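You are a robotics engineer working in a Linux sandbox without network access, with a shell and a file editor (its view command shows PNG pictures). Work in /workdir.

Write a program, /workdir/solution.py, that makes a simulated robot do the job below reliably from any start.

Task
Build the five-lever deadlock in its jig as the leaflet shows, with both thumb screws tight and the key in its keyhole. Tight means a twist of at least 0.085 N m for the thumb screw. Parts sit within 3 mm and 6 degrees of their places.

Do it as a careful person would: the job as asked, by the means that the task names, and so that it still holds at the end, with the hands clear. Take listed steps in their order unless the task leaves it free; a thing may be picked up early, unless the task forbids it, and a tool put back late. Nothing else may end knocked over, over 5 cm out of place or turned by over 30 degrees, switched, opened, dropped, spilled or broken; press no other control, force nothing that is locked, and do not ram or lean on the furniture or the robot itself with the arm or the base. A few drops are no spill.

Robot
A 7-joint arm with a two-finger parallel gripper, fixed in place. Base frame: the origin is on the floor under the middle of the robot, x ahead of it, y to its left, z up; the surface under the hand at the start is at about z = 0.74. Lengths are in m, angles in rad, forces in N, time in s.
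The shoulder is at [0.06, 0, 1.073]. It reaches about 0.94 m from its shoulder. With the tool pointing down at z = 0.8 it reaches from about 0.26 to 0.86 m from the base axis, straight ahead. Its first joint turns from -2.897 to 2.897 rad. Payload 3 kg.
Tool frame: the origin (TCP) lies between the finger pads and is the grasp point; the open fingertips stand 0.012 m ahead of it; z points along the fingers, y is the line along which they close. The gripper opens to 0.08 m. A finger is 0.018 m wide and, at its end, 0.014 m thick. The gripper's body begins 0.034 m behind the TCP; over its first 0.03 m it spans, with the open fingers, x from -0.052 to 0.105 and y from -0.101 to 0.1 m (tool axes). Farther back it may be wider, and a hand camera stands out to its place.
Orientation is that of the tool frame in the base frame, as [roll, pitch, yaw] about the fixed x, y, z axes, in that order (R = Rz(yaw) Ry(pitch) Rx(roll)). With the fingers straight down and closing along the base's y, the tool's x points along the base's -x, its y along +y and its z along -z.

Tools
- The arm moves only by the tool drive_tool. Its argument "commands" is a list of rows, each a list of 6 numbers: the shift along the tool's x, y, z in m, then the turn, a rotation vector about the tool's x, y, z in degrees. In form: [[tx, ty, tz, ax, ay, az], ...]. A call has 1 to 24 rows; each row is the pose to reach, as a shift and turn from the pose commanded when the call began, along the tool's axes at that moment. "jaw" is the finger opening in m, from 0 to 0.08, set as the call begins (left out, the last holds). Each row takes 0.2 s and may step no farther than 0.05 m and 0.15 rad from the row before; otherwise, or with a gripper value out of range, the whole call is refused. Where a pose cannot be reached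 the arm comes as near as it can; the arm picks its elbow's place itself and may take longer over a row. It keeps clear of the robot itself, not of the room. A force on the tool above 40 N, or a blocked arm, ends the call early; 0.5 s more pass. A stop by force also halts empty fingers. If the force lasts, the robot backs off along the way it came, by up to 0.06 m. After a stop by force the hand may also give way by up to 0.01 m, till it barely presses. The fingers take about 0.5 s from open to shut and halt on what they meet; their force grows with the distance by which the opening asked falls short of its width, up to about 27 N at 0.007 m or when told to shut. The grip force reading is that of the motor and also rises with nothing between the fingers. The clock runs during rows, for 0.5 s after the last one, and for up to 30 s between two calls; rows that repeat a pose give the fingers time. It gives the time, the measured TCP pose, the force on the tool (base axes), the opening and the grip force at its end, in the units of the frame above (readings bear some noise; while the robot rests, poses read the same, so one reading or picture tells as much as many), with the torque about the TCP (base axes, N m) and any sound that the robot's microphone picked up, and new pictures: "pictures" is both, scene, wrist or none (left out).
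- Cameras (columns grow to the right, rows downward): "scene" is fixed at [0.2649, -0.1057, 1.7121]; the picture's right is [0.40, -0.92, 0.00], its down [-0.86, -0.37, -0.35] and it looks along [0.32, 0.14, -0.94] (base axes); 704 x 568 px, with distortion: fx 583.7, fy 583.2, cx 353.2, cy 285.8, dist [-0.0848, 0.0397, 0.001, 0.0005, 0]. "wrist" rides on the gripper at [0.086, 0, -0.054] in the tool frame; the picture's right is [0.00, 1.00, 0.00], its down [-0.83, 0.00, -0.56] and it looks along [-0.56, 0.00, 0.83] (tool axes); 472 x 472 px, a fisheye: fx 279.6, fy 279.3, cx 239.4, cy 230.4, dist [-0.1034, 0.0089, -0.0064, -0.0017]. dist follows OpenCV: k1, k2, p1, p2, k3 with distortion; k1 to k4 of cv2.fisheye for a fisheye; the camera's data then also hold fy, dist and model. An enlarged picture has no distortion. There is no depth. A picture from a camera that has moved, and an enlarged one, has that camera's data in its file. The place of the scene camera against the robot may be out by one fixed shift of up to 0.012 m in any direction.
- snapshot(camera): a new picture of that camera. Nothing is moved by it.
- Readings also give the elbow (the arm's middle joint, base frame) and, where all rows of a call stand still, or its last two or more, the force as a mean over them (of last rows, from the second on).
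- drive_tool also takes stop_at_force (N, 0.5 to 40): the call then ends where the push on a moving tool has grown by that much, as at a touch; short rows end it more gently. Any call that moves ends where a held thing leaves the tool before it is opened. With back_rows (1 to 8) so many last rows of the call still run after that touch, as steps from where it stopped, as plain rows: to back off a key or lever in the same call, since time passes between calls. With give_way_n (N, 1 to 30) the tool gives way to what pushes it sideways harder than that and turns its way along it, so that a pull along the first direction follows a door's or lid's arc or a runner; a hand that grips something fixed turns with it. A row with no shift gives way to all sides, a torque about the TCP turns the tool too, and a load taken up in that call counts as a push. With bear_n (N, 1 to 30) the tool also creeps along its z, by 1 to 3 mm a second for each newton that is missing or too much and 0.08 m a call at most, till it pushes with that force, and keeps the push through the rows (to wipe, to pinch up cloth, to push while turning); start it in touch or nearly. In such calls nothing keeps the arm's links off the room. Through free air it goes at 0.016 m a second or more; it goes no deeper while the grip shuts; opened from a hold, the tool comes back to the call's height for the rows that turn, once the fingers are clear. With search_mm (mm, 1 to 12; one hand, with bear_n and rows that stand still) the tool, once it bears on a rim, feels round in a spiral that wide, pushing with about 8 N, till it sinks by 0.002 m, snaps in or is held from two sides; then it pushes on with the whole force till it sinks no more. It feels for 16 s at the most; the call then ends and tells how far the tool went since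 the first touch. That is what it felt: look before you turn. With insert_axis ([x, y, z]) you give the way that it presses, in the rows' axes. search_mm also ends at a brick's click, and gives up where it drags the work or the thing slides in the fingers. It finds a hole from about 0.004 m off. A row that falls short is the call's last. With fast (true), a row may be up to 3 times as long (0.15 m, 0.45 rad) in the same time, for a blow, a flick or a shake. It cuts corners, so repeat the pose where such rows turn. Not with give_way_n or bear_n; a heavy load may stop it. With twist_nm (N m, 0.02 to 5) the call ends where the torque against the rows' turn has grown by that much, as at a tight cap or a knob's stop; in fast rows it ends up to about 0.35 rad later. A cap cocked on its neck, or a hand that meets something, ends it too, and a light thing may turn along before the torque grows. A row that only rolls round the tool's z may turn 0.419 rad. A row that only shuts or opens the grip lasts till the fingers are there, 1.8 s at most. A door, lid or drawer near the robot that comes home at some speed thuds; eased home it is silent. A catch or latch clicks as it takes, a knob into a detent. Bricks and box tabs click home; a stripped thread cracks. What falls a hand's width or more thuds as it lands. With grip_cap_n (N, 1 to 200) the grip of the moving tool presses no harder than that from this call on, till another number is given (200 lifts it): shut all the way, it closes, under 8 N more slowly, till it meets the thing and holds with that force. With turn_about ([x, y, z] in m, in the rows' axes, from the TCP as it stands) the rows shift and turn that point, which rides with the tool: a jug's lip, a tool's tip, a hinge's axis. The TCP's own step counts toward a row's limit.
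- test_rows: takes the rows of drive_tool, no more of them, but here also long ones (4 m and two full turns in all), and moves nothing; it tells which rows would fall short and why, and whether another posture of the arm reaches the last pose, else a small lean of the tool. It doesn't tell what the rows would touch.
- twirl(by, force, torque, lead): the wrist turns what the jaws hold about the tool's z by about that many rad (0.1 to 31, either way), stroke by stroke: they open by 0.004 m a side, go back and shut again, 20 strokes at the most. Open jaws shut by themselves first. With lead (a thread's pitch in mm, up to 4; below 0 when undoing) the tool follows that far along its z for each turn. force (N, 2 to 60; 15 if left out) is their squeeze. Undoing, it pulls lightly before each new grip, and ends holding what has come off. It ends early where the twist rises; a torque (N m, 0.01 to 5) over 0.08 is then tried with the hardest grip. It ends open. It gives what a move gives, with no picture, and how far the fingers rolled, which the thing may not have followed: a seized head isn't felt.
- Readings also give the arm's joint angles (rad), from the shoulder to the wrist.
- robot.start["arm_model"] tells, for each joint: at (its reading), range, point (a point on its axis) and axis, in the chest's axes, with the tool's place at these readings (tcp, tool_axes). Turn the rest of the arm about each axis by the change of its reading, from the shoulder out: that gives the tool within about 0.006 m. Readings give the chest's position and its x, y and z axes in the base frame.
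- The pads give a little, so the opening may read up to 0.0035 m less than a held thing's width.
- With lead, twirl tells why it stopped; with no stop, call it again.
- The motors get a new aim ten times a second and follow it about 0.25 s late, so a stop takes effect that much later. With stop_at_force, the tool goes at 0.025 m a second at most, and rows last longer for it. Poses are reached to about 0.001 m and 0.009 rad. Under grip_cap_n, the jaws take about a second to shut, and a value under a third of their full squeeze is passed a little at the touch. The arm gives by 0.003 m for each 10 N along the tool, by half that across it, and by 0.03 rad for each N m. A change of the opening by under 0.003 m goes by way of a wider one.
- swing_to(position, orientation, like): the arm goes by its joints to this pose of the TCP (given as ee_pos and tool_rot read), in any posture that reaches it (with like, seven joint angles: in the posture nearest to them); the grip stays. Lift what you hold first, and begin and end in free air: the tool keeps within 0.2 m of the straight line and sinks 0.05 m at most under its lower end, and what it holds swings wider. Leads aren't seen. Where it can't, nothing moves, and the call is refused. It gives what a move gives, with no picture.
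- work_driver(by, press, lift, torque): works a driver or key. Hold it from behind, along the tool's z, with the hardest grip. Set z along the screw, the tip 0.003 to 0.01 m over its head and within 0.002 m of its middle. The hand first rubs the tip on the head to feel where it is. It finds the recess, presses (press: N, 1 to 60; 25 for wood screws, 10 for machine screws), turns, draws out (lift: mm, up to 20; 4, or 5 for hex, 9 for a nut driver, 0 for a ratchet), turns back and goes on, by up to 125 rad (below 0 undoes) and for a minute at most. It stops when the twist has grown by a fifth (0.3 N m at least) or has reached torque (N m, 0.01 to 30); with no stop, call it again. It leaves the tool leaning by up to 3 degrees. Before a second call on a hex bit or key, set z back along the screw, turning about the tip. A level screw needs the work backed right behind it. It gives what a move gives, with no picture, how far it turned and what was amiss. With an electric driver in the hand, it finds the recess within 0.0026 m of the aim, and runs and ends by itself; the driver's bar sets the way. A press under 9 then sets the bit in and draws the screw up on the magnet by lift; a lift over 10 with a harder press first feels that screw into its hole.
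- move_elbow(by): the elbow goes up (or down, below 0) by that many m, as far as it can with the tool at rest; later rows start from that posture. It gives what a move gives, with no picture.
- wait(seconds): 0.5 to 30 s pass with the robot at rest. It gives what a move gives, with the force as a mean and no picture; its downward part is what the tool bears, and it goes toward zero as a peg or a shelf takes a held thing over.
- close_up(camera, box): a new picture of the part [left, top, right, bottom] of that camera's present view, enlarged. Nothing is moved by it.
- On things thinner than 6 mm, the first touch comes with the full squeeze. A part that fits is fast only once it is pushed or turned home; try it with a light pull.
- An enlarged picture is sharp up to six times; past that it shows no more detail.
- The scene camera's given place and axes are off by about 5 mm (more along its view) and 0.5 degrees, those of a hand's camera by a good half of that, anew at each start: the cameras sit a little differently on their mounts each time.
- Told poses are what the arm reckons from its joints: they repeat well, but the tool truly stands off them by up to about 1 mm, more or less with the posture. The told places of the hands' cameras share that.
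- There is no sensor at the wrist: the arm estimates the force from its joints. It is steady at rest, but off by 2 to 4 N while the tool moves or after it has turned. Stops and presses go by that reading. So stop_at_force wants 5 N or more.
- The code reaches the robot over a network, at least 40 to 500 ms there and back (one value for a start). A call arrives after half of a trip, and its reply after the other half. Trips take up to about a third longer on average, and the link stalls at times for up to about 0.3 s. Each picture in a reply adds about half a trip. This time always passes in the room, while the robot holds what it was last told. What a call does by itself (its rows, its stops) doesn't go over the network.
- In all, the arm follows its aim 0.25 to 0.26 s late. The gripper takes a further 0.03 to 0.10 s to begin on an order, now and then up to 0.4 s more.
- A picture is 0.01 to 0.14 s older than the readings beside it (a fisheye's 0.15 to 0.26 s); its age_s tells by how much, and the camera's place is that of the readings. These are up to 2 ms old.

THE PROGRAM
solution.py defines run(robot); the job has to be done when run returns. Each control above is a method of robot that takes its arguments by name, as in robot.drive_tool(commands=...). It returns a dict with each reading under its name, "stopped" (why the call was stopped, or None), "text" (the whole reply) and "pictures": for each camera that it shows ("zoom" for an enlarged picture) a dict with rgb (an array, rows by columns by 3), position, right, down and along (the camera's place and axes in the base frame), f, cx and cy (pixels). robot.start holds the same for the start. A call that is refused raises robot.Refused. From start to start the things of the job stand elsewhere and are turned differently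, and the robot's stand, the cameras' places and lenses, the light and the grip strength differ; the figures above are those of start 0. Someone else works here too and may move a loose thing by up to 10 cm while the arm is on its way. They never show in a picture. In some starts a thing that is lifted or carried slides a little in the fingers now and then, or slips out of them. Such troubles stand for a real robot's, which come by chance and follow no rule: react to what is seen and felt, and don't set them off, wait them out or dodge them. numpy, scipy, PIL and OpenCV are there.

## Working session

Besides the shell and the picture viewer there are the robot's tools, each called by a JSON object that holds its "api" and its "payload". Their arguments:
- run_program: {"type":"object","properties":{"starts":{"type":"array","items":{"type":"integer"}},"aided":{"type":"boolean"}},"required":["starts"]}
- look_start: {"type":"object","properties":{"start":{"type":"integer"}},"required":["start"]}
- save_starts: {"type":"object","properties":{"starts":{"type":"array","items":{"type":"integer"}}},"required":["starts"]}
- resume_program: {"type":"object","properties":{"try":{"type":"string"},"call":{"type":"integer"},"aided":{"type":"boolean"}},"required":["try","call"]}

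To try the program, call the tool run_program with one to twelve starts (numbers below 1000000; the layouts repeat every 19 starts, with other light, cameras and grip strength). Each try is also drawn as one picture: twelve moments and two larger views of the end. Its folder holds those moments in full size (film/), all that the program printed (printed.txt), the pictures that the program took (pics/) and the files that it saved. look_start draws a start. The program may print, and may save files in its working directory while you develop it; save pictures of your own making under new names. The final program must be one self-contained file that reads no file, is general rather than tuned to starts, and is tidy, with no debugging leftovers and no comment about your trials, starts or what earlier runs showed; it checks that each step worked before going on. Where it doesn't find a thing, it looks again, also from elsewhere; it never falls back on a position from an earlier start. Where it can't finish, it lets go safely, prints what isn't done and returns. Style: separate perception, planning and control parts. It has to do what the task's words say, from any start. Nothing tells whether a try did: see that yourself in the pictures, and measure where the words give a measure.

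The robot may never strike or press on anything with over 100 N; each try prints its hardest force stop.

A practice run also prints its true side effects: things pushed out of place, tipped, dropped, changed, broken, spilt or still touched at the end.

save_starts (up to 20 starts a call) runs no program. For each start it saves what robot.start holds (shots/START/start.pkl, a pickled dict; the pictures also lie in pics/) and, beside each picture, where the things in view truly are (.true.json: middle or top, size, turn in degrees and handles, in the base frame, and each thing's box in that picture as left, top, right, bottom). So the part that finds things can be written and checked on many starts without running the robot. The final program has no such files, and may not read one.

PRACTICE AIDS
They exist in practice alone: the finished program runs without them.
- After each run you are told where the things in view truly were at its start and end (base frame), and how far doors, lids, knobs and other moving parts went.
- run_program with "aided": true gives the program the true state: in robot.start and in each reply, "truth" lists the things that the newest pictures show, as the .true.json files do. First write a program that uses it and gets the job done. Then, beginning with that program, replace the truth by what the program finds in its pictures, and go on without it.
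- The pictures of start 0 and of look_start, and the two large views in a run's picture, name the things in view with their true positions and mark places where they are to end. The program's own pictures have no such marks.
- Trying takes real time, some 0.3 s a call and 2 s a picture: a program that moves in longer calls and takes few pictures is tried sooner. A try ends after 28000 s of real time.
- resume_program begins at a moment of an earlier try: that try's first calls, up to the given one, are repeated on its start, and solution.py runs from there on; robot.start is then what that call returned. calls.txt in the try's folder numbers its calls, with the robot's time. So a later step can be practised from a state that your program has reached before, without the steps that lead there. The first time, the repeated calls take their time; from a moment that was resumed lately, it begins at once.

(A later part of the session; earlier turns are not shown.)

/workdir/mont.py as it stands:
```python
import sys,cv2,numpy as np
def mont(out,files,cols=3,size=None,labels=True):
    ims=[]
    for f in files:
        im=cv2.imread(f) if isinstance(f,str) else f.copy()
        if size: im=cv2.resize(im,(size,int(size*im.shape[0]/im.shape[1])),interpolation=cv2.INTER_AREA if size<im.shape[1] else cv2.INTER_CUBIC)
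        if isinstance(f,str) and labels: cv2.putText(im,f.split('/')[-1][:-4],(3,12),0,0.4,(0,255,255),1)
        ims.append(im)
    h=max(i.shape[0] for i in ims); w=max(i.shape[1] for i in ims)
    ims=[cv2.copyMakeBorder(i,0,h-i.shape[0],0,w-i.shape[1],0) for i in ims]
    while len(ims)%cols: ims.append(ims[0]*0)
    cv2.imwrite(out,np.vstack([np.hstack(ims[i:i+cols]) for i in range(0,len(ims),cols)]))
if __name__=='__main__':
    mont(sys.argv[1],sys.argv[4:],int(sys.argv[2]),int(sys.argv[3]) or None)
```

```bash
cd /workdir && cat src/d_plan.py
```

```text
# =============================================================================
# Planning
# =============================================================================

DOWN = frame(np.diag([-1.0, 1.0, -1.0]))
WRIST_MIDDLE = 45.0    # the tool's yaw against the arm's heading with the last joint in mid range
KEY_PLAY = 3.5         # how many degrees the key can lean in its holder


class Trouble(Exception):
    """The job cannot go on."""


def tool_pose(position, yaw, pointing=-EZ):
    return shift(*position) @ swing(-EZ, pointing) @ turn(EZ, yaw) @ DOWN


def tool_yaw(tool):
    """The tool's yaw, counted so that the wrist can go from any value to any other."""
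    middle = heading(tool[:3, 3]) + WRIST_MIDDLE
    return middle + wrap(heading(-(swing(tool[:3, 2], -EZ) @ tool)[:3, 0]) - middle)


def raised(pose, height):
    return shift(z=height) @ pose


def line(start, end, stride, degrees):
    """Poses on the straight way from start to end, at most that far apart."""
    a, b = (np.r_[pose[:3, 3], tool_yaw(pose), pose[:3, 2]] for pose in (start, end))
    turning = abs(b[3] - a[3]) + 1.5 * angle(a[4:], b[4:])
    count = int(max(np.linalg.norm(b[:3] - a[:3]) / stride, turning / degrees)) + 1
    return [tool_pose(p[:3], p[3], unit(p[4:])) for p in np.linspace(a, b, count + 1)[1:]]


class Kinematics:
    """The arm's postures with the elbow straight up."""

    JOINT_MARGIN = 0.15
    LEAST_ELBOW_BEND = 0.6

    def __init__(self, model, chest, tool):
        self.rest, self.tool = np.array(model["at"]), tool
        self.low, self.high = (np.array(model["range"]) + (self.JOINT_MARGIN, -self.JOINT_MARGIN)).T
        self.low[3] = self.LEAST_ELBOW_BEND
        self.points = apply(chest, 1000 * np.array(model["point"]))
        self.axes = unit(np.array(model["axis"]) @ chest[:3, :3].T)

    def forward(self, joints):
        """The tool's pose, and a point and a direction for each joint."""
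        motion, points, axes = np.eye(4), [], []
        for point, axis, change in zip(self.points, self.axes, joints - self.rest):
            points.append(apply(motion, point))
            axes.append(motion[:3, :3] @ axis)
            rotation = cv2.Rodrigues(axis * change)[0]
            motion = motion @ frame(rotation, point - rotation @ point)
        return motion @ self.tool, np.array(points), np.array(axes)

    def solve(self, tool):
        """Joint angles that reach the pose well inside their ranges, or None."""
        azimuth = heading(tool[:3, 3] - self.points[0])
        joints = np.radians([azimuth, 30, 0, 110, 0, 40, azimuth - tool_yaw(tool)])
        free = [0, 1, 3, 4, 5, 6]
        for _ in range(25):
            pose, points, axes = self.forward(joints)
            miss = step_between(pose, tool) * (1, 1, 1, 300, 300, 300)
            if np.linalg.norm(miss) < 1:
                return joints if np.all((self.low < joints) & (joints < self.high)) else None
            slopes = np.c_[np.cross(axes, pose[:3, 3] - points), 300 * axes][free]
            step = np.linalg.solve(slopes @ slopes.T + 30 * np.eye(6), slopes @ miss)
            joints[free] += step / max(1, np.abs(step).max() / 0.5)
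        return None


class World:
    """What is known of the things round the jig."""

    AMPLE = 6.0           # more room than this makes no difference
    HAND_MARGIN = 3.0     # the hand's body keeps that much farther off than the fingers

    def __init__(self, station, kinematics):
        self.station, self.kinematics = station, kinematics
        self.leaflet = Thing(LEAFLET, station @ shift(0, 170, BENCH_TOP))
        self.sightings, self.built = {}, []

    def place(self, x, y, z=0.0):
        return apply(self.station, (x, y, z))

    @property
    def facing(self):
        """The tool yaw at which the hand camera looks toward the leaflet."""
        return heading(self.station[:3, 1])

    def seat(self, part):
        return self.station @ part.seat

    def scenery(self, *without):
        """The things that may hide a part."""
        return [Thing(JIG, self.station), Thing(TRAYS, self.station), *self.cutouts(*without)]

    def cutouts(self, *without):
        """The things that could be mistaken for a part."""
        return [self.leaflet, *[seen for part, seen in self.sightings.items() if part not in without]]

    def obstacles(self, *without):
        return [Thing(BENCH, self.station), Thing(NEIGHBOURS, self.station),
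                Thing(LEAFLET, self.leaflet.pose @ shift(y=-6)), *self.scenery(*without)]

    def room(self, tool, gap, things, load=None):
        """The room that each thing leaves to the hand, and to its load (a Thing in the tool frame)."""
        joints = self.kinematics.solve(tool)
        if joints is None:
            return np.full(len(things), -np.inf)
        wrist = shift(*self.kinematics.forward(joints)[1][5])
        bodies = [(Thing(fingers(round(gap)), tool), 0), (Thing(HAND, tool), self.HAND_MARGIN),
                  (Thing(WRIST, wrist), self.HAND_MARGIN)]
        if load:
            bodies.append((Thing(load.shape, tool @ load.pose), 0))
        return np.array([min(thing.clearance(body, margin + self.AMPLE) - margin for body, margin in bodies)
                         for thing in things])


def lifted(world, tool, gap, load, height):
    """The tool pose, raised if need be till fingers and load are that high above the jig."""
    lowest = min(Thing(fingers(round(gap)), tool).bottom, Thing(HAND, tool).bottom,
                 Thing(load.shape, tool @ load.pose).bottom if load else np.inf)
    return raised(tool, max(world.station[2, 3] + height - lowest, 0))


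CARRY_HEIGHTS = 40, 60, 85, 130


def plan_route(world, start, end, gap, load=None, without=()):
    """Corners of a free way: up, across and down, drawing back from the leaflet if need be."""
    things = world.obstacles(*without)

    def drawn_back(tool):
        x, y, z = apply(inverse(world.station), tool[:3, 3])
        return frame(tool[:3, :3], world.place(np.clip(x, -170, 170), min(y, 0), z))

    def room(corners):
        return min(world.room(tool, gap, things, load).min()
                   for a, b in zip(corners, corners[1:]) for tool in line(a, b, 20, 10))

    routes = []
    for height, roundabout in product(CARRY_HEIGHTS, (False, True)):
        up, over = (lifted(world, tool, gap, load, height) for tool in (start, end))
        corners = [up, drawn_back(up), drawn_back(over), over] if roundabout else [up, over]
        routes.append((room(corners), [*corners, end]))
        if routes[-1][0] >= world.AMPLE - 1:
            break
    best_room, corners = max(routes, key=lambda route: route[0])
    if best_room < 0:
        raise Trouble("there is no free way for the hand")
    return corners


def viewpoint(point, yaw, mount, distance, slant):
    """The tool pose at which the hand camera sees the point from that far and that many degrees off the vertical."""
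    eye = point + distance * apply(turn(EZ, yaw) @ turn(EY, -slant), EZ)
    return tool_pose(eye, yaw) @ shift(*-mount[:3, 3])


def plan_views(world, point, mount, turned, distance):
    """Two free tool poses from which the hand camera sees the point from different sides."""
    things, tools = world.obstacles(), []
    for side in (-1, 1):
        options = (viewpoint(point, world.facing + swerve + side * 45, mount, distance + back, 27)
                   for back in (0, 40, 100) for swerve in (turned, turned / 2, 0, -side * 25))
        tools += [next((tool for tool in options if world.room(tool, 80, things).min() >= world.AMPLE), None)]
    return [tool for tool in tools if tool is not None]


@dataclass(eq=False)
class Transfer:
    """grip: the tool's pose in the part's frame; the part is let go by fall above goal."""

    part: Part
    pinch: Pinch
    grip: np.ndarray
    source: np.ndarray
    goal: np.ndarray
    cost: float
    opening: float = 0.0
    fall: float = 0.0
    blockers: tuple = ()

    @property
    def release_gap(self):
        return self.pinch.width + 6


def approach(tool):
    """The way up that passes between the open fingers."""
    return unit(EZ - tool[:3, 1] * tool[2, 1])


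def grips(pinch, pose):
    """Tool poses in the frame of a part that lies at pose. A slanted hand holds with its pads' lower corner."""
    for side, tilt, skew in product((1, -1), pinch.tilts, pinch.skews):
        closing = side * pinch.axis
        grip = frame(np.column_stack([np.cross(closing, -EZ), closing, -EZ]), pinch.point) @ turn(EX, skew) @ turn(EY, tilt)
        slope, _, steepness = (pose @ grip)[2, :3]
        if steepness < -0.6:
            aside = np.clip(15 * slope, -4.5, 4.5) if tilt else 0
            corner = abs(slope) * (PAD_HALF_WIDTH - abs(aside)) if tilt else 0
            yield grip @ shift(aside, 0, (corner - pinch.depth) / steepness - FINGERTIP)


def spins(part, pose):
    """The poses that come to the same for this part; a round part that lies has its y axis level."""
    if not part.round:
        return [pose]
    level = pose @ turn(EZ, heading(pose[2, :2]))
    return [level @ turn(EZ, d) for d in range(0, 360, 20 if abs(pose[2, 2]) > 0.95 else 180)]


class TransferPlanner:
    """Finds the easiest way to take a part from where it lies to one of some goals."""

    SOFT_TOUCH = 1.5    # room is measured with the fingers that much higher, as they may brush what the part lies on
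    NEEDED = 0.9
    LONGEST_FALL = 12.0
    SHORTLIST = 12

    def __init__(self, world, part):
        self.world, self.part = world, part
        self.things = world.obstacles(part)
        loose = {seen: other for other, seen in world.sightings.items() if other not in world.built}
        self.owners = np.array([loose.get(thing) for thing in self.things])
        self.fixed = np.array([owner in (None, LEVER_KEY) for owner in self.owners])
        self.picks = {}

    def best(self, goals, final):
        feasible = {}
        for transfer in sorted(self._candidates(goals, final), key=lambda candidate: candidate.cost):
            if id(transfer.grip) not in feasible and self._assess(transfer, self.part.fall if final else self.LONGEST_FALL):
                feasible[id(transfer.grip)] = transfer
            if sum(not option.blockers for option in feasible.values()) >= self.SHORTLIST:
                break
        return min(feasible.values(), key=lambda option: option.cost, default=None)

    def _candidates(self, goals, final):
        part = self.part
        sources = spins(part, self.world.sightings[part].pose)
        sources = sources[:(len(sources) + 1) // 2]
        if part is LEVER_KEY:
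            sources += [sources[0] @ turn(EY, lean) for lean in (KEY_PLAY, -KEY_PLAY)]
        for (rank, pinch), source in product(enumerate(part.pinches), sources):
            for grip in grips(pinch, source) if pinch.final or not final else ():
                cost = 3 * min(rank, 3) + 30 * abs(grip[2, 1]) + self._strain(source @ grip)
                for k, goal in enumerate(goals):
                    for spun in spins(part, goal):
                        if (spun @ grip)[2, 2] < -0.3:
                            yield Transfer(part, pinch, grip, source, spun, cost + 0.2 * k + self._strain(spun @ grip))

    @staticmethod
    def _strain(tool):
        return (angle(tool[:3, 2], -EZ) / 25) ** 2 + ((tool_yaw(tool) - heading(tool[:3, 3]) - 20) / 100) ** 2

    def _pick_room(self, tool, width):
        """The opening that leaves most room, and that room."""
        key = tool.round(2).tobytes()
        if key not in self.picks:
            options = []
            for spare in (14, 9, 5):
                room = np.min([self.world.room(shift(*back * approach(tool)) @ tool, width + spare, self.things)
                               for back in (self.SOFT_TOUCH, 20)], axis=0)
                room[0] = min(room[0], spare / 2)
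                options.append((width + spare, room))
                if room.min() >= spare / 2 - 2 or room.min() < -8:
                    break
            self.picks[key] = max(options, key=lambda option: option[1].min().round(1))
        return self.picks[key]

    def _assess(self, transfer, longest_fall):
        """Fills in the transfer's details; False if something fixed is in its way."""
        transfer.opening, pick_room = self._pick_room(transfer.source @ transfer.grip, transfer.pinch.width)
        if pick_room[self.fixed].min() < self.NEEDED:
            return False
        while True:
            tool = raised(transfer.goal @ transfer.grip, transfer.fall)
            release_room = self.world.room(tool, transfer.release_gap, self.things) + 0.4
            lack = self.NEEDED - release_room[self.fixed].min()
            if lack <= 0:
                break
            transfer.fall += max(lack, 0.25)
            if transfer.fall > longest_fall:
                return False
        landed = Thing(self.part.shape, transfer.goal)
        landing_room = [self.world.AMPLE if fixed else thing.clearance(landed, self.world.AMPLE)
                        for thing, fixed in zip(self.things, self.fixed)]
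        room = np.min([pick_room, release_room, landing_room], axis=0)
        transfer.blockers = tuple(self.owners[(room < 1.5) & ~self.fixed])
        transfer.cost += 20 * len(transfer.blockers) + 0.3 * transfer.fall
        transfer.cost += 0.5 * (self.world.AMPLE - np.clip([pick_room, release_room], 0, self.world.AMPLE)).sum()
        return True


def parking_poses(world, part):
    """Poses on the free bench in front of the jig, the nearest first, in which the part is righted as far as it can be."""
    seen = world.sightings[part]
    level = swing(seen.pose[:3, 2], EZ)
    if seen.tilt > 65:
        share = 0 if part.shape in (SCREW, KEY) and seen.tilt < 130 else 65 / seen.tilt
        level = nudged(np.eye(4), share * step_between(np.eye(4), level))
    attitude = level @ frame(seen.pose[:3, :3]) @ shift(*-part.shape.middle)
    to_seat = heading(world.station[:3, 0]) - heading(attitude[:3, 0])
    height = BENCH_TOP - Thing(part.shape, attitude).bottom
    others = world.scenery(part)
    spots = [world.place(x, y, height) for x in range(-200, 201, 25) for y in range(-240, -99, 20)]
    spots = [spot for spot in spots if np.linalg.norm(spot[:2]) > 420 and np.linalg.norm(spot - seen.middle) > 20]
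    wanted = part.shape.radius + 35
    spots.sort(key=lambda spot: (-min(thing.distance(spot[None], wanted) for thing in others),
                                 np.linalg.norm(spot - seen.middle)))
    return [shift(*spot) @ turn(EZ, to_seat + yaw) @ attitude for spot in spots[:1] for yaw in (0, 45, -45, 90, -90, 180)]
```

```bash
cd /workdir && cat src/e_control.py src/f_job.py; cat dev/hooks.py; cat mk.sh nt.sh ed.py
```

```text
# =============================================================================
# Control
# =============================================================================


class Mishap(Exception):
    """Something went amiss that a fresh look and a new try may put right."""


class Arm:
    """Moves the tool. pose is where it was measured, aim where the last command should bring it in free air."""

    ROWS_PER_CALL = 20
    LEARNING = np.array([0.5, 0.5, 0.5, 0.2, 0.2, 0.2])    # the share of a miss that the next move makes up for
    TOUCH = 1.3                                            # a larger miss than this means that the tool is held up

    def __init__(self, robot):
        self.robot = robot
        self._note(robot.start)
        chest = frame(np.array(robot.start["chest axes"]).T, 1000 * np.array(robot.start["chest position"]))
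        self.kinematics = Kinematics(robot.start["arm_model"], chest, self.pose)

    def _note(self, reply, aim=None):
        self.pose = frame(Rotation.from_euler("xyz", reply["tool_rot"]).as_matrix(), 1000 * np.array(reply["ee_pos"]))
        self.force, self.torque = np.array(reply["contact_force"]), np.array(reply["wrist_torque"])
        self.gap, self.joints = 1000 * reply["finger_gap"], np.array(reply["joint angles"])
        self.aim = self.pose if aim is None or reply["stopped"] else aim
        miss = step_between(self.aim, self.pose)
        self.held_up = miss[2] > self.TOUCH
        if not self.held_up:
            self.aim = nudged(self.aim, self.LEARNING * miss)
        return reply

    def drive(self, poses, rest=1, gap=None, **options):
        """One row for each pose, then some at rest."""
        poses = [*poses, *[poses[-1]] * rest]
        if gap is not None:
            options["jaw"] = float(np.clip(gap, 0, 80)) / 1000
        for first in range(0, len(poses), self.ROWS_PER_CALL):
            batch = poses[first:first + self.ROWS_PER_CALL]
            steps = [step_between(np.eye(4), inverse(self.aim) @ pose) for pose in batch]
            rows = [[*(step[:3] / 1000).tolist(), *np.degrees(step[3:]).tolist()] for step in steps]
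            stopped = self._note(self.robot.drive_tool(commands=rows, **options), batch[-1])["stopped"]
            if stopped:
                raise Mishap(stopped)

    def move(self, *corners, stride=35.0, **options):
        self.drive([pose for a, b in zip((self.aim, *corners), corners) for pose in line(a, b, stride, 7.5)], **options)

    def ease_to(self, target, stride=3.0):
        """Goes there step by step; False if something holds the tool up on the way."""
        for pose in line(self.aim, target, stride, 5):
            self.drive([pose])
            if self.held_up:
                return False
        return True

    def settle(self, target, tolerance=0.35):
        """Makes up for what friction has left undone of a move."""
        for _ in range(5):
            if separation(self.pose, target)[0] < tolerance or not self.ease_to(target):
                break

    def set_gap(self, gap, **options):
        self.drive([self.aim], rest=2, gap=gap, **options)

    def straighten_elbow(self):
        joints = self.kinematics.solve(self.aim)
        angles = Rotation.from_matrix(self.aim[:3, :3]).as_euler("xyz")
        self._note(self.robot.swing_to(position=(self.aim[:3, 3] / 1000).tolist(), orientation=angles.tolist(),
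                                       like=joints.tolist()))

    def twirl(self, **options):
        return self._note(self.robot.twirl(**options))


class Cameras:
    """Takes enlarged pictures and turns them into views."""

    def __init__(self, robot, arm):
        self.robot, self.arm = robot, arm
        self.lens = robot.start["pictures"]["wrist"]
        self.mount = inverse(arm.pose) @ camera_pose(self.lens)
        self.mount_error, self.bench_colour = np.eye(4), 1.0

    def _enlarge(self, camera, box):
        height, width = self.robot.start["pictures"][camera]["rgb"].shape[:2]
        box = np.clip(np.round(box), 0, [width - 1, height - 1] * 2).astype(int).tolist()
        return self.robot.close_up(camera=camera, box=box)["pictures"]["zoom"]

    def overview(self):
        picture = self._enlarge("scene", [0, 0, np.inf, np.inf])
        return View(picture, bench_colour=bench_colour(picture["rgb"]))

    def look(self, point, radius):
        """What the hand camera shows within radius of the point."""
        lens = self.lens
        matrix = np.array([[lens["f"], 0, lens["cx"]], [0, lens["fy"], lens["cy"]], [0, 0, 1]])
        rim = apply(inverse(self.arm.pose @ self.mount @ self.mount_error), point) + radius * np.array([EX, -EX, EY, -EY])
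        pixels = cv2.fisheye.projectPoints(rim[None], np.zeros(3), np.zeros(3), matrix, np.array(lens["dist"]))[0][0]
        picture = self._enlarge("wrist", [*pixels.min(0), *pixels.max(0)])
        tool = camera_pose(picture) @ inverse(self.mount)
        hand = Thing(fingers(round(self.arm.gap)), tool), Thing(PALM, tool)
        return View(picture, self.mount_error, self.bench_colour, hand)


# =============================================================================
# The job
# =============================================================================


class Job:
    FOUND = 0.42    # the least quality of a sighting that is believed

    def __init__(self, robot):
        self.arm = Arm(robot)
        self.cameras = Cameras(robot, self.arm)
        self.world = None

    # ---- moving about

    def travel(self, tool, gap=None, load=None, without=(), rest=2):
        corners = plan_route(self.world, self.arm.aim, tool, gap or self.arm.gap, load, without)
        self.arm.move(*corners, gap=gap, rest=rest, stride=25 if load else 40)

    def tend_elbow(self):
        if abs(self.arm.joints[2]) > 0.5:
            self.travel(tool_pose(self.world.place(0, -100, 260), self.world.facing))
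            self.arm.straighten_elbow()

    # ---- looking

    def find_station(self):
        arm = self.arm
        arm.move(raised(arm.pose, max(BENCH_HEIGHT + 360 - arm.pose[2, 3], 0)), gap=80)
        station = find_station(self.cameras.overview())
        self.world = World(station, arm.kinematics)
        arm.move(tool_pose(self.world.place(0, -40, 350), self.world.facing))

    def calibrate(self):
        world, cameras = self.world, self.cameras
        self.tend_elbow()
        self.travel(viewpoint(world.place(15, 0), world.facing, cameras.mount, 300, 15))
        cameras.bench_colour = bench_colour(cameras.look(world.place(15, 0), 220).rgb)
        view = cameras.look(world.place(15, 0), 125)
        world.station = fit(JIG, world.station, [view], (), slack((15, 15, 0.1), (0.01, 0.01, 2)), 30).pose
        jig_views, pad_views = [], []
        for yaw in (-90, 0, 90, 160):
            self.travel(viewpoint(world.place(15, 0), heading(world.place(0, 0)) + yaw, cameras.mount, 230, 22))
            jig_views.append(cameras.look(world.place(15, 0), 100))
        pad_views.append(cameras.look(self.arm.pose[:3, 3], 60))
        pads = Thing(OPEN_PADS, pad_views[0].hand[0].pose)
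        jig, cameras.mount_error = calibrate(world.station, jig_views, pads, pad_views)
        world.station = jig.pose
        NOTE("jig", jig, jig_views, self)

    def survey(self, parts):
        world, views = self.world, []
        for x in (-200, 0, 200):
            self.travel(tool_pose(world.place(0.8 * x, 0, 330), world.facing), gap=80)
            views += [self.cameras.look(world.place(x, y), 135) for y in (-190, 0, 190)]
        world.leaflet = find_leaflet(views, world.station) or world.leaflet
        for part in parts:
            world.sightings.pop(part, None)
        for part in sorted(parts, key=SEARCH_ORDER.index):
            chart = Chart(views, world.station @ shift(z=-4), (350, 300), world.cutouts())
            holder = world.station @ shift(*KEY_HOLDER, TRAY_TOP)
            found = part is LEVER_KEY and fit(KEY, holder, chart.views_of(holder[:3, 3], 40), world.scenery(),
                                              slack((2, 2, 1), (2, 2, 5)), 4)
            if not found or found.quality < 0.4:
                found = search(part, chart, world.scenery())
            NOTE("survey " + part.name, found, chart.views_of(found.middle, 30)[:1], self)
            if found.quality > 0.3:
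                world.sightings[part] = found

    def views_of(self, point, radius, turned=0, distance=175):
        tools = plan_views(self.world, point, self.cameras.mount, turned, distance)
        views = []
        for tool in sorted(tools, key=lambda tool: separation(self.arm.pose, tool)[1]):
            self.travel(tool, gap=80)
            views.append(self.cameras.look(point, radius))
        return views

    def inspect(self, part, turned=0):
        world, last = self.world, self.world.sightings[part]
        views = self.views_of(last.middle, part.shape.radius + 14, turned)
        chart = Chart(views, shift(*last.middle[:2], last.bottom), [part.shape.radius + 25] * 2)
        found = search(part, chart, world.scenery(part), [last.pose])
        found = fit(part.shape, found.pose, views, world.scenery(part), slack((2, 2, 2), (4, 4, 4)), 2)
        NOTE("inspect " + part.name, found, views, self)
        return found if found.quality > self.FOUND else None

    def look_around(self, part):
        """Searches within a hand's span of where the part was last seen."""
        world = self.world
        middle = np.r_[world.sightings.pop(part).middle[:2], world.station[2, 3] - 4]
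        views = self.views_of(middle, part.shape.radius + 105, distance=290)
        for uncovered in ([], [other for other in world.built if other.shape is not part.shape]):
            chart = Chart(views, shift(*middle), [part.shape.radius + 115] * 2, world.cutouts(*uncovered))
            found = search(part, chart, world.scenery())
            NOTE("around " + part.name, found, chart.views, self)
            if found.quality > 0.4:
                world.sightings[part] = found
                return

    def locate(self, part):
        for widening, turned in enumerate((0, 30, -30, 60)):
            if widening == 1 and part in self.world.sightings:
                self.look_around(part)
            elif widening:
                self.survey([other for other in LEAFLET_ORDER if other not in self.world.built])
            found = part in self.world.sightings and self.inspect(part, turned)
            if found:
                self.world.sightings[part] = found
                return found
        raise Trouble(f"the {part.name} cannot be found")

    def look_in_hand(self, part, held, radius):
        """A view of the held part, and the part as it sits in the tool frame."""
        view = self.cameras.look(apply(self.arm.pose, held.middle), radius)
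        tool = view.hand[0].pose
        found = fit(part.shape, tool @ held.pose, [view], self.world.scenery(part), slack((2, 0.7, 1.5), (0.5, 4, 0.5)), 4,
                    tool @ shift(z=FINGERTIP - 2))
        NOTE("in hand " + part.name, found, [view], self, tool @ held.pose, tool)
        if found.edges < 0.35:
            raise Mishap(f"the {part.name} does not sit in the fingers as it should")
        return view, Thing(part.shape, inverse(tool) @ found.pose)

    # ---- handling

    def pick(self, transfer):
        arm, part = self.arm, transfer.part
        tool = transfer.source @ transfer.grip
        up = approach(tool)
        self.travel(shift(*30 * up) @ tool, gap=transfer.opening)
        seen = self.world.sightings[part]
        view = self.cameras.look(seen.middle, part.shape.radius + 8)
        now = fit(part.shape, seen.pose, [view], self.world.scenery(part), slack((2, 2, 0.5), (0.5, 0.5, 2)), 4)
        NOTE("hover " + part.name, now, [view], self, seen.pose, tool)
        if now.edges < 0.35 or np.linalg.norm(now.middle - seen.middle) > 3:
            raise Mishap(f"the {part.name} is no longer where it was")
        arm.move(shift(*20 * up) @ tool, rest=0)
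        if not arm.ease_to(tool, 5) and separation(arm.pose, tool)[0] > 2:
            raise Mishap(f"the fingers cannot get at the {part.name}")
        arm.settle(tool, 0.6)
        held = inverse(arm.pose) @ transfer.source
        arm.set_gap(0)
        NOTE("gripped", None, [], self, tool)
        if abs(arm.gap - transfer.pinch.width + 0.7) > 2.5:
            raise Mishap(f"the fingers have missed the {part.name}")
        arm.move(shift(*25 * up) @ tool, stride=8, rest=2)
        return self.look_in_hand(part, Thing(part.shape, held), part.shape.radius + 8)[1]

    def line_up(self, part, goal, held):
        """The tool pose that seats the part, from one picture of the part and of what it goes into."""
        world = self.world
        view, held = self.look_in_hand(part, held, part.shape.radius + 8)
        base = Thing(JIG, world.station) if part in (LOCK_CASE, BOLT_KEEP) else world.sightings[
            COVER_PLATE if COVER_PLATE in world.built else LOCK_CASE]
        view = self.cameras.look(base.middle, base.shape.radius + 5)
        others = [thing for thing in world.cutouts(part) if thing is not base]
        others.append(Thing(part.shape, view.hand[0].pose @ held.pose))
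        seen = fit(base.shape, base.pose, [view], others, slack((1.5, 1.5, 0.7), (0.1, 0.1, 0.4)), 3)
        NOTE("base", seen, [view], self, base.pose, view.hand[0].pose)
        return seen.pose @ inverse(base.pose) @ goal @ inverse(held.pose), held

    def let_go(self, transfer):
        self.arm.set_gap(transfer.release_gap)
        self.world.sightings[transfer.part] = Sighting(transfer.part.shape, transfer.goal)
        self.arm.move(shift(*25 * approach(self.arm.aim)) @ self.arm.aim, stride=10, rest=0)

    def set_aside(self, transfer):
        held = self.pick(transfer)
        tool = raised(transfer.goal, transfer.fall) @ inverse(held.pose)
        self.travel(raised(tool, 8), load=held, without=[transfer.part])
        self.arm.ease_to(raised(tool, -0.5))
        self.let_go(transfer)

    def insert(self, transfer):
        arm, part = self.arm, transfer.part
        held = self.pick(transfer)
        self.travel(raised(transfer.goal, part.entry + 8) @ inverse(held.pose), load=held, without=[part])
        tool, held = self.line_up(part, transfer.goal, held)
        arm.ease_to(raised(tool, part.entry + 1))
        arm.settle(raised(tool, part.entry + 1))
        NOTE("above", None, [], self, tool)
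        arm.ease_to(raised(tool, transfer.fall), 2.5)
        NOTE(f"down {transfer.fall:.1f} {arm.held_up}", None, [], self, tool)
        self.look_in_hand(part, held, part.shape.radius + 8)
        if part.round:
            for k in range(4):
                reply = arm.twirl(by=31, force=20, torque=0.13, lead=0.8)
                NOTE("twirl " + reply["text"][reply["text"].index("chest axes") + 70:], None, [], self, tool)
                if reply["stopped"]:
                    break
        self.let_go(transfer)

    def plan(self, part):
        world = self.world
        transfer = TransferPlanner(world, part).best([world.seat(part)], True)
        if transfer and not transfer.blockers:
            return self.insert, transfer
        for _ in range(3):
            mover = transfer.blockers[0] if transfer else part
            if mover is not part:
                self.locate(mover)
            transfer = TransferPlanner(world, mover).best(parking_poses(world, mover), False)
            if not transfer:
                break
            if not transfer.blockers:
                return self.set_aside, transfer
        raise Trouble(f"the hand cannot get at the {mover.name}")

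    def mount(self, part):
        world = self.world
        for _ in range(6):
            try:
                self.tend_elbow()
                seen = self.locate(part)
                if np.linalg.norm(seen.middle - apply(world.seat(part), part.shape.middle)) < 14:
                    NOTE("seat " + part.name, seen, [], self, world.seat(part), world.station)
                    world.built.append(part)
                    return
                action, transfer = self.plan(part)
                action(transfer)
            except Mishap as mishap:
                NOTE(f"MISHAP {mishap}")
                if self.arm.gap < 1 and "left the tool" in str(mishap):
                    world.sightings[part] = Sighting(part.shape, raised(self.arm.pose @ inverse(transfer.grip), -45))
                self.arm.set_gap(self.arm.gap + 6)
                self.arm.move(raised(self.arm.aim, 30), stride=10)
        raise Trouble(f"the {part.name} will not go in")

    def build(self):
        self.find_station()
        self.calibrate()
        self.survey(LEAFLET_ORDER)
        for part in LEAFLET_ORDER:
            self.mount(part)


SEARCH_ORDER = [LOCK_CASE, COVER_PLATE, *[STACK[k] for k in (0, 4, 2, 1, 3)], DEAD_BOLT, SPACER_PLATE, BOLT_KEEP, *THUMB_SCREWS,
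                LEVER_KEY]


def run(robot):
    Job(robot).build()


# ---- dev hooks
import pickle, traceback, time
np.set_printoptions(precision=1, suppress=True, linewidth=200)
_N = [0]; _LOG = []
def overlay(v,things,k=1.0,txt='',others=(),gam=.75):
    im=cv2.resize((255*(np.clip(v.rgb[...,::-1],0,255)/255.)**gam).astype('u1'),None,fx=k,fy=k,interpolation=cv2.INTER_CUBIC if k>1 else cv2.INTER_AREA)
    for t in things:
        e=t.shape.edges_seen_from(apply(inverse(t.pose),v.eye),300)
        if not len(e): continue
        ok=v.shows(apply(t.pose,e.lifted),others)
        for p,o in zip(v.project(apply(t.pose,e.point)),ok):
            if abs(p).max()<5e3: cv2.circle(im,tuple(np.round(((p+.5)*k-.5)*16).astype(int).tolist()),11,(0,255,0) if o else (0,0,255),-1,cv2.LINE_AA,4)
    cv2.putText(im,txt,(3,18),0,.7,(0,255,255),2);return im
def NOTE(txt, found=None, views=(), job=None, ref=None, axes=None):
    _N[0] += 1; job = job or _JOB[0]; arm = job.arm
    J = job.world.station if job.world else np.eye(4)
    s = f"{_N[0]} c{len(_LOG)} {txt}"
    def rel(a, b, ax):
        d = step_between(a, b); return f"{d[:3] @ ax[:3,:3]}{np.degrees(d[3:]) @ ax[:3,:3]}"
    if found is not None:
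        L = inverse(J) @ found.pose
        s += f" e{found.edges:.2f} f{found.faces:.2f} " + (f"{L[:3,3]} y{heading(L[:3,0]):.1f} t{found.tilt:.1f}" if ref is None else "d" + rel(ref, found.pose, axes))
    elif ref is not None:
        s += f" err{rel(ref, arm.pose, J)} F{arm.force @ J[:3,:3]} gap {arm.gap:.1f}"
    open('notes.txt', 'a').write(' '.join(s.split()).replace('[ ','[').replace(' ]',']') + '\n')
    for k, v in enumerate(views):
        cv2.imwrite(f'n{_N[0]:03d}_{k}.jpg', overlay(v, [found] if found is not None else [], 1, f"{_N[0]} {txt}"))
class _Rec:
    def __init__(s, r): s._r = r; s.start = r.start; s.Refused = r.Refused; s.t = 0
    def __getattr__(s, n):
        f = getattr(s._r, n)
        def g(**kw):
            try: r = f(**kw)
            except s.Refused as e:
                _LOG.append((n, kw, str(e))); NOTE(f'REFUSED {n} {e}'); raise
            _LOG.append((n, kw, r)); s.t = r.get('time', s.t)
            if r.get('stopped') and n != 'twirl': NOTE(f"STOPPED {n} {r['stopped']} F{r.get('contact_force')}")
            for k in r:
                if 'sound' in k or 'hear' in k: NOTE(f"SOUND {k} {r[k]}")
            return r
        return g
_JOB = [None]; _init = Job.__init__
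def _i(self, robot): _JOB[0] = self; _init(self, robot)
Job.__init__ = _i
_run = run
def run(robot):
    r = _Rec(robot); t = time.process_time()
    try: _run(r)
    except Exception: print(traceback.format_exc()[-500:])
    print(f'sim {r.t:.0f} s, cpu {time.process_time()-t:.0f} s, {len(_LOG)} calls')
    pickle.dump((robot.start, _LOG), open('log.pkl', 'wb'))
_plan = Job.plan
def _p(self, part, *a):
    w = self.world
    pickle.dump((w.station, w.leaflet.pose, {p.name: s.pose for p, s in w.sightings.items()}, [p.name for p in w.built], part.name, {k: v for k, v in self.arm.robot.start.items() if k != 'pictures'}), open(f'w{_N[0]:03d}.pkl', 'wb'))
    r = _plan(self, part, *a); tr = r[-1] if isinstance(r, tuple) else r
    NOTE(f"PLAN {describe(tr, w)}")
    return r
def describe(tr, w):
    return f"{tr.part.name} to {apply(inverse(w.station),tr.goal[:3,3]).round()} p{tr.part.pinches.index(tr.pinch)} cost{tr.cost:.0f} o{tr.opening-tr.pinch.width:.0f} f{tr.fall:.1f} t{angle((tr.source@tr.grip)[:3,2],-EZ):.0f}/{angle((tr.goal@tr.grip)[:3,2],-EZ):.0f} y{tool_yaw(tr.source@tr.grip)-w.facing:.0f}/{tool_yaw(tr.goal@tr.grip)-w.facing:.0f} {[b.name for b in tr.blockers] or ''}"
Job.plan = _p
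#!/bin/bash
cd /workdir; cat src/*.py dev/hooks.py $@ > solution.py; python -c "import solution"
#!/bin/bash
# compact notes of the latest run(s)
cd /workdir/runs; n=${1:-$(ls | tail -1 | cut -c1-3)}
for d in $n*; do echo "== $d"; grep -Ev "${2:-survey|hover}" $d/notes.txt | sed -E 's/ c[0-9]+ / /; s/-0\. /0 /g; s/-0\.\]/0]/g; s/\. / /g; s/\.\]/]/g; s/([ [-])0\./\1./g; s/ (lever|plate)//' | cut -c1-330; done
def sub(p,*pairs):
    p='/workdir/src/'+p+'.py' if '/' not in p else p
    s=open(p).read()
    for a,b in zip(pairs[::2],pairs[1::2]):
        assert s.count(a)==1,(s.count(a),a)
        s=s.replace(a,b)
    open(p,'w').write(s)
def between(p,a,b,new):
    """replace from the start of a up to (not including) b"""
    p='/workdir/src/'+p+'.py';s=open(p).read();assert s.count(a)==1,(s.count(a),a)
    i=s.index(a);j=s.index(b,i+1) if b else len(s)
    open(p,'w').write(s[:i]+new+s[j:])
```

```bash
cd /workdir && ./mk.sh && cat dev/core.py dev/plan_t.py && ls runs | tail -5
```

```text
import os;os.environ['OMP_NUM_THREADS']=os.environ['OPENBLAS_NUM_THREADS']='1'
import glob,pickle,sys,time
for _f in sorted(glob.glob('/workdir/src/*.py')): exec(compile(open(_f).read(),_f,'exec'))
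sys.path.insert(0,'/workdir')
from mont import mont
np.set_printoptions(precision=2,suppress=True,linewidth=200)
def overlay(v,things,k=1.0,txt='',others=(),gam=.75):
    im=cv2.resize((255*(np.clip(v.rgb[...,::-1],0,255)/255.)**gam).astype('u1'),None,fx=k,fy=k,interpolation=cv2.INTER_CUBIC if k>1 else cv2.INTER_AREA)
    for t in things:
        e=t.shape.edges_seen_from(apply(inverse(t.pose),v.eye),500)
        if not len(e): continue
        ok=v.shows(apply(t.pose,e.lifted),others)
        for p,o in zip(v.project(apply(t.pose,e.point)),ok):
            if abs(p).max()<5e3: cv2.circle(im,tuple(np.round(((p+.5)*k-.5)*16).astype(int).tolist()),11,(0,255,0) if o else (0,0,255),-1,cv2.LINE_AA,4)
    cv2.putText(im,txt,(3,14),0,.5,(0,255,255),1);return im
def load(i): return pickle.load(open(f'/workdir/data/{i}.pkl','rb'))
def mm(T): T=T.copy();T[:3,3]*=1e3;return T
def show(T): return f"{T[:3,3].round(1)} yaw {heading(T[:3,0]):.1f} tilt {angle(T[:3,2],EZ):.1f}"
SH={'lock case':CASE,'bolt keep':KEEP,'dead bolt':BOLT,'cover plate':COVER,'thumb screw':SCREW,'spacer plate':SPACER,'lever key':KEY,**{c+' lever':s for c,s in LEVERS.items()}}
def views_of(i,D=None):
    D=D or load(i);J,dX=pickle.load(open('/workdir/dev/cal.pkl','rb'))[i];out={};bc=bench_colour(D['log'][2]['pic']['rgb'])
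    for e in D['log']:
        if e['cam']=='wrist':
            T=camera_pose(e['pic'])@inverse(mm(D['X']))
            out.setdefault(e['name'],[]).append(View(e['pic'],dX,bc,hand=[Thing(fingers(round(e['gap']*1e3)),T),Thing(PALM,T)]))
    return D,J,out
def undist(p):
    K=np.array([[p['f'],0,p['cx']],[0,p['fy'],p['cy']],[0,0,1]]);K2=K.copy();K2[1,1]=p['f'];q=dict(p);q['rgb']=cv2.undistort(p['rgb'],K,np.array(p['dist']),None,K2);return q
from types import SimpleNamespace as NS
exec((lambda s:s[s.index('def describe'):s.index('Job.plan = _p')])(open('/workdir/dev/hooks.py').read()))
PN={p.name:p for p in LEAFLET_ORDER}
def wload(pat):
    J,L,S,B,n,st=pickle.load(open(sorted(glob.glob('/workdir/runs/'+pat))[-1],'rb'))
    w=World(J,Arm(NS(start=st)).kinematics);w.leaflet=Thing(LEAFLET,L);w.sightings={PN[k]:Sighting(PN[k].shape,p) for k,p in S.items()};w.built=[PN[k] for k in B]
    return w,PN[n]
def rlog(pat): return pickle.load(open(glob.glob('/workdir/runs/'+pat+'/log.pkl')[0],'rb'))
def why(w,part,goals=None,final=True,n=8):
    P=TransferPlanner(w,part);names=['bench','neigh','leaf','jig','trays','leaf2']+[p.name for p in w.sightings if p is not part]
    f=lambda r:'IK' if r[0]==-np.inf else {names[k]:round(float(r[k]),1) for k in np.flatnonzero(r<1.5)}
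    for t in sorted(P._candidates(goals or [w.seat(part)],final),key=lambda t:t.cost)[:n]:
        o,r=P._pick_room(t.source@t.grip,t.pinch.width);ok=P._assess(t,part.fall if final else 12)
        print('  ',ok,describe(t,w),f(r),f(w.room(raised(t.goal@t.grip,t.fall),t.release_gap,P.things)))
from core import *
G=pickle.load(open('gt.pkl','rb'));C=pickle.load(open('cal.pkl','rb'))
if not os.path.exists('leaf.pkl'):
    pickle.dump([find_leaflet(V['survey'],J).pose for i in range(19) for D,J,V in [views_of(i)]],open('leaf.pkl','wb'))
LF=pickle.load(open('leaf.pkl','rb'))
from types import SimpleNamespace as NS
def world_of(i):
    arm=Arm(NS(start=pickle.load(open(f'../shots/{i}/start.pkl','rb'))))
    w=World(C[i][0],arm.kinematics);w.leaflet=Thing(LEAFLET,LF[i]);left=list(LEAFLET_ORDER)
    for n,p in G[i]:
        part=next((q for q in left if q.shape is SH[n]),None)
        if part: left.remove(part);w.sightings[part]=Sighting(part.shape,p)
    return w
if __name__=='__main__':
  for i in map(int,sys.argv[1:] or range(19)):
    w=world_of(i);out=[];t=time.time()
    def d(tr): return f"{tr.part.name[:3]}{tr.part.name[-1]} p{tr.part.pinches.index(tr.pinch)} c{tr.cost:.0f} o{tr.opening-tr.pinch.width:.0f} f{tr.fall:.1f} t{angle((tr.source@tr.grip)[:3,2],-EZ):.0f}/{angle((tr.goal@tr.grip)[:3,2],-EZ):.0f}"
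    def go(tr):
        plan_route(w,tr.source@tr.grip,tr.goal@tr.grip,tr.pinch.width,Thing(tr.part.shape,inverse(tr.grip)),[tr.part])
        w.sightings[tr.part]=Sighting(tr.part.shape,tr.goal)
    for part in LEAFLET_ORDER:
        for k in range(5):
            tr=TransferPlanner(w,part).best([w.seat(part)],True)
            if tr and not tr.blockers:
                go(tr);w.built.append(part)
                if len(sys.argv)==2 or tr.cost>16: out.append(d(tr))
                break
            for _ in range(3):
                q=tr.blockers[0] if tr else part
                tr=TransferPlanner(w,q).best(parking_poses(w,q),False)
                if not tr or not tr.blockers: break
            if not tr or tr.blockers: out.append('FAIL '+q.name);w.sightings[q]=Sighting(q.shape,w.station@shift(0,-200,-10));w.sightings[part]=Sighting(part.shape,w.seat(part));w.built.append(part);break
            out.append('PARK '+d(tr));go(tr)
            if w.sightings[q].tilt>100:
                s=w.sightings[q];w.sightings[q]=Sighting(s.shape,shift(*s.middle[:2],747)@swing(s.pose[:3,2],unit(s.pose[:3,2]*[1,1,0]))@frame(s.pose[:3,:3])@shift(*-s.shape.middle))
    print(i,*out,f'{time.time()-t:.0f}s',sep=' | ',flush=True)
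010_start3
011_start3
011_start8
012_start3
013_start3
```

{"api": "run_program", "payload": {"starts": [22]}}

```text
start 22: the program ran to its end; ended at 1179 s after 486 calls; force stops 1, the hardest at 40 N; side effects: none; picture: runs/014_start22/film.png
truly, at the start (base frame, m): lock case middle [0.512, 0.144, 0.76], turned -125.0 degrees; bolt keep middle [0.495, -0.034, 0.75], turned -37.0 degrees; dead bolt middle [0.626, 0.161, 0.757], turned 62.0 degrees; red lever middle [0.628, -0.249, 0.759], turned -90.0 degrees; white lever middle [0.568, -0.174, 0.759], turned -89.0 degrees; blue lever middle [0.69, -0.249, 0.759], turned -90.0 degrees; black lever middle [0.566, -0.249, 0.759], turned -90.0 degrees; green lever middle [0.622, -0.167, 0.759], turned -87.0 degrees; spacer plate middle [0.688, -0.173, 0.759], turned -90.0 degrees; cover plate middle [0.708, 0.166, 0.759], turned -90.0 degrees; lever key middle [0.736, -0.257, 0.784], turned -90.0 degrees; thumb screw middle [0.485, 0.05, 0.75], turned -50.0 degrees; thumb screw middle [0.646, 0.077, 0.758], turned 77.0 degrees; rivet middle [0.576, 0.295, 0.765], turned -90.0 degrees; rivet middle [0.624, 0.295, 0.765], turned -90.0 degrees
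truly, at the end (base frame, m): lock case middle [0.606, -0.018, 0.763], turned -90.0 degrees; bolt keep middle [0.605, -0.085, 0.76], turned -89.0 degrees; dead bolt middle [0.612, -0.033, 0.761], turned -91.0 degrees; cover plate middle [0.606, -0.018, 0.772], turned -90.0 degrees; lever key middle [0.736, -0.257, 0.784], turned -90.0 degrees; thumb screw middle [0.628, 0.023, 0.772], turned -72.0 degrees; thumb screw middle [0.585, -0.059, 0.772], turned 59.0 degrees; deadlock leaflet middle [0.893, -0.103, 0.873], turned -93.0 degrees; face cap middle [0.496, -0.364, 0.753], turned -90.0 degrees; detent ring middle [0.426, -0.352, 0.752], turned -90.0 degrees; rivet middle [0.576, 0.295, 0.765], turned -90.0 degrees; rivet middle [0.624, 0.295, 0.765], turned -90.0 degrees; contact rotor middle [0.426, -0.408, 0.757], turned -90.0 degrees; ignition housing middle [0.496, -0.447, 0.769], turned -100.0 degrees; locking bar middle [0.576, 0.343, 0.76], turned -90.0 degrees; shackle middle [0.662, 0.366, 0.78], turned -90.0 degrees
~~^^
  File "solution.py", line 1390, in tend_elbow
    self.travel(tool_pose(self.world.place(0, -100, 260), self.world.facing))
    ~~~~~~~~~~~^^^^^^^^^^^^^^^^^^^^^^^^^^^^^^^^^^^^^^^^^^^^^^^^^^^^^^^^^^^^^^
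  File "solution.py", line 1385, in travel
    corners = plan_route(self.world, self.arm.aim, tool, gap or self.arm.gap, load, without)
  File "solution.py", line 1098, in plan_route
    raise Trouble("there is no free way for the hand")
<run_path>.Trouble: there is no free way for the hand

sim 1179 s, cpu 59 s, 486 calls
```

```bash
cd /workdir && ./nt.sh 014 "survey|hover|in hand|gripped|above|inspect|base" | tail -60
```

```text
== 014_start22
1 jig e0.77 f0.92 [0 0 0] y0.0 t0.0
16 PLAN lock case to [0 0 0] p0 cost2 o14 f0.0 t8/0 y54/90
23 down .0 True err[.2 -.4 4.5][.1 .1 .1] F[.4 -8.6 6] gap 59.8
26 seat lock case e0.68 f0.99 d[-.4 .3 .3][0 .1 -.2]
28 PLAN bolt keep to [67 0 0] p0 cost3 o14 f0.0 t0/0 y-37/-90
35 down .0 False err[.9 .5 .8][0 -.2 0] F[4.2 4.2 1] gap 59.5
38 seat bolt keep e0.70 f0.89 d[-.7 -.9 .2][.1 0 0]
40 PLAN dead bolt to [16 6 3] p0 cost9 o9 f9.6 t5/5 y62/-90
47 down 9.6 False err[.3 -.2 9.1][.2 -.2 -.1] F[-.8 .7 -2.3] gap 19.2
50 seat dead bolt e0.62 f0.98 d[-1.9 .1 .2][.7 .2 1.2]
52 PLAN red to [-26 6 6] p0 cost11 o14 f17.9 t24/24 y90/90
59 down 17.9 False err[0 .2 18.1][-.2 .3 -.2] F[.2 -1.8 .4] gap 22.7
62 seat red e0.73 f0.96 d[-1 0 .6][1.1 .2 1.2]
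64 PLAN white to [-26 6 8] p0 cost8 o14 f15.5 t1/0 y91/90
68 STOPPED drive_tool stopped in row 7: the held thing left the tool; the commanded pose is now the measured one F[1.2, -1.1, 1.3]
69 MISHAP stopped in row 7: the held thing left the tool; the commanded pose is now the measured one
71 around white e0.72 f0.92 [105.4 -44.7 -5.1] y20.2 t22.1
73 PLAN white to [-26 6 8] p0 cost12 o9 f15.0 t19/4 y-71/-90
80 down 15.0 False err[.2 .1 14.5][0 -.2 -.1] F[2.5 3.7 -.8] gap 23.4
82 STOPPED drive_tool stopped in row 1: the force on the tool passed its limit at 40 N (the readings are from after the stop); the commanded pose is now the measured one F[1.3, 1.7, -3.0]
83 MISHAP stopped in row 1: the force on the tool passed its limit at 40 N (the readings are from after the stop); the commanded pose is now the measured one
85 around white e0.00 f0.00 [-15.8 -607 -749.1] y90.0 t0.0
86 around white e0.49 f0.80 [-29.1 9.5 3.5] y-.5 t21.8
88 seat white e0.73 f0.97 d[-.7 0 .7][1 .1 1.1]
90 PLAN blue to [-26 6 10] p0 cost12 o9 f13.1 t24/24 y90/90
97 down 13.1 False err[.5 -.8 12.9][.1 .1 -.2] F[0 -1.8 .2] gap 22.7
100 seat blue e0.73 f0.95 d[-.9 .6 .4][1.1 0 1]
102 PLAN black to [-26 6 13] p0 cost7 o14 f10.7 t1/0 y90/90
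109 down 10.7 True err[-.2 .4 14.1][.3 0 -.1] F[1.2 -2.4 5] gap 23.1
112 seat black e0.65 f0.96 d[-1 .2 .5][1 .2 -.5]
114 PLAN green to [-26 6 15] p0 cost6 o14 f8.3 t1/0 y93/90
121 down 8.3 False err[.4 -.6 8.5][0 0 0] F[1.5 -2.5 -.1] gap 23.1
124 seat green e0.75 f0.95 d[-.4 -.6 .4][.7 .1 .7]
126 PLAN spacer to [-26 6 18] p0 cost6 o14 f5.9 t4/4 y90/90
133 down 5.9 False err[.4 0 5.5][-.2 -.5 -.1] F[3.4 -2.1 -1.3] gap 22.7
136 seat spacer e0.75 f0.93 d[-1 .4 .6][1.2 .2 .5]
138 PLAN cover to [0 0 21] p0 cost2 o14 f0.0 t0/0 y90/90
145 down .0 True err[.5 -.6 1.7][0 .1 -.1] F[1 -5.6 6.4] gap 59.2
148 seat cover e0.79 f0.99 d[-1 .8 .7][.2 0 0]
150 PLAN thumb screw 1 to [-41 22 12] p0 cost1 o14 f0.0 t1/0 y19/18
157 down .0 True err[-.3 -.4 5.2][-.2 .2 .1] F[-3.3 -1.3 5.9] gap 12.6
159 twirl so far: 1, the hardest at 40 N fingers rolled: 18.326 strokes: 7 err[.4 -.8 3.6][.7 1.2 -150.9] F[.3 .6 .4] gap 22.0
160 twirl so far: 1, the hardest at 40 N fingers rolled: 18.85 strokes: 7 err[1 -.3 2.6][.3 .5 -151.8] F[-2 1.9 -.6] gap 21.7
161 twirl so far: 1, the hardest at 40 N fingers rolled: 4.224 strokes: 4 stopped: the twist at the wrist rose to the torque asked for err[.6 -.3 2.7][-.7 .7 -37.3] F[.5 1.1 -.9] gap 21.7
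163 seat thumb screw 1 e0.69 f0.93 d[.3 .2 0][.1 1 87.8]
165 PLAN thumb screw 2 to [41 -21 12] p0 cost1 o14 f0.0 t1/0 y18/18
172 down .0 True err[-.9 .7 5][.3 .2 -.3] F[-3 2.8 5.9] gap 12.9
174 twirl so far: 1, the hardest at 40 N fingers rolled: 18.5 strokes: 7 err[-.5 -.4 3][4.8 -1.3 -160.2] F[-1.5 .9 -.6] gap 22.0
175 twirl so far: 1, the hardest at 40 N fingers rolled: 18.85 strokes: 7 err[-.2 0 .8][3.7 -1.6 -161.6] F[-2.9 1.1 .1] gap 22.0
176 twirl so far: 1, the hardest at 40 N fingers rolled: 15.708 strokes: 6 err[-2.2 .5 3.7][3.6 -1.2 -162.6] F[.1 1.3 -.5] gap 21.7
177 twirl so far: 1, the hardest at 40 N fingers rolled: 15.708 strokes: 6 err[-.9 .4 4.9][3.5 -1.1 -163.2] F[-1.5 1.2 -.3] gap 21.7
```

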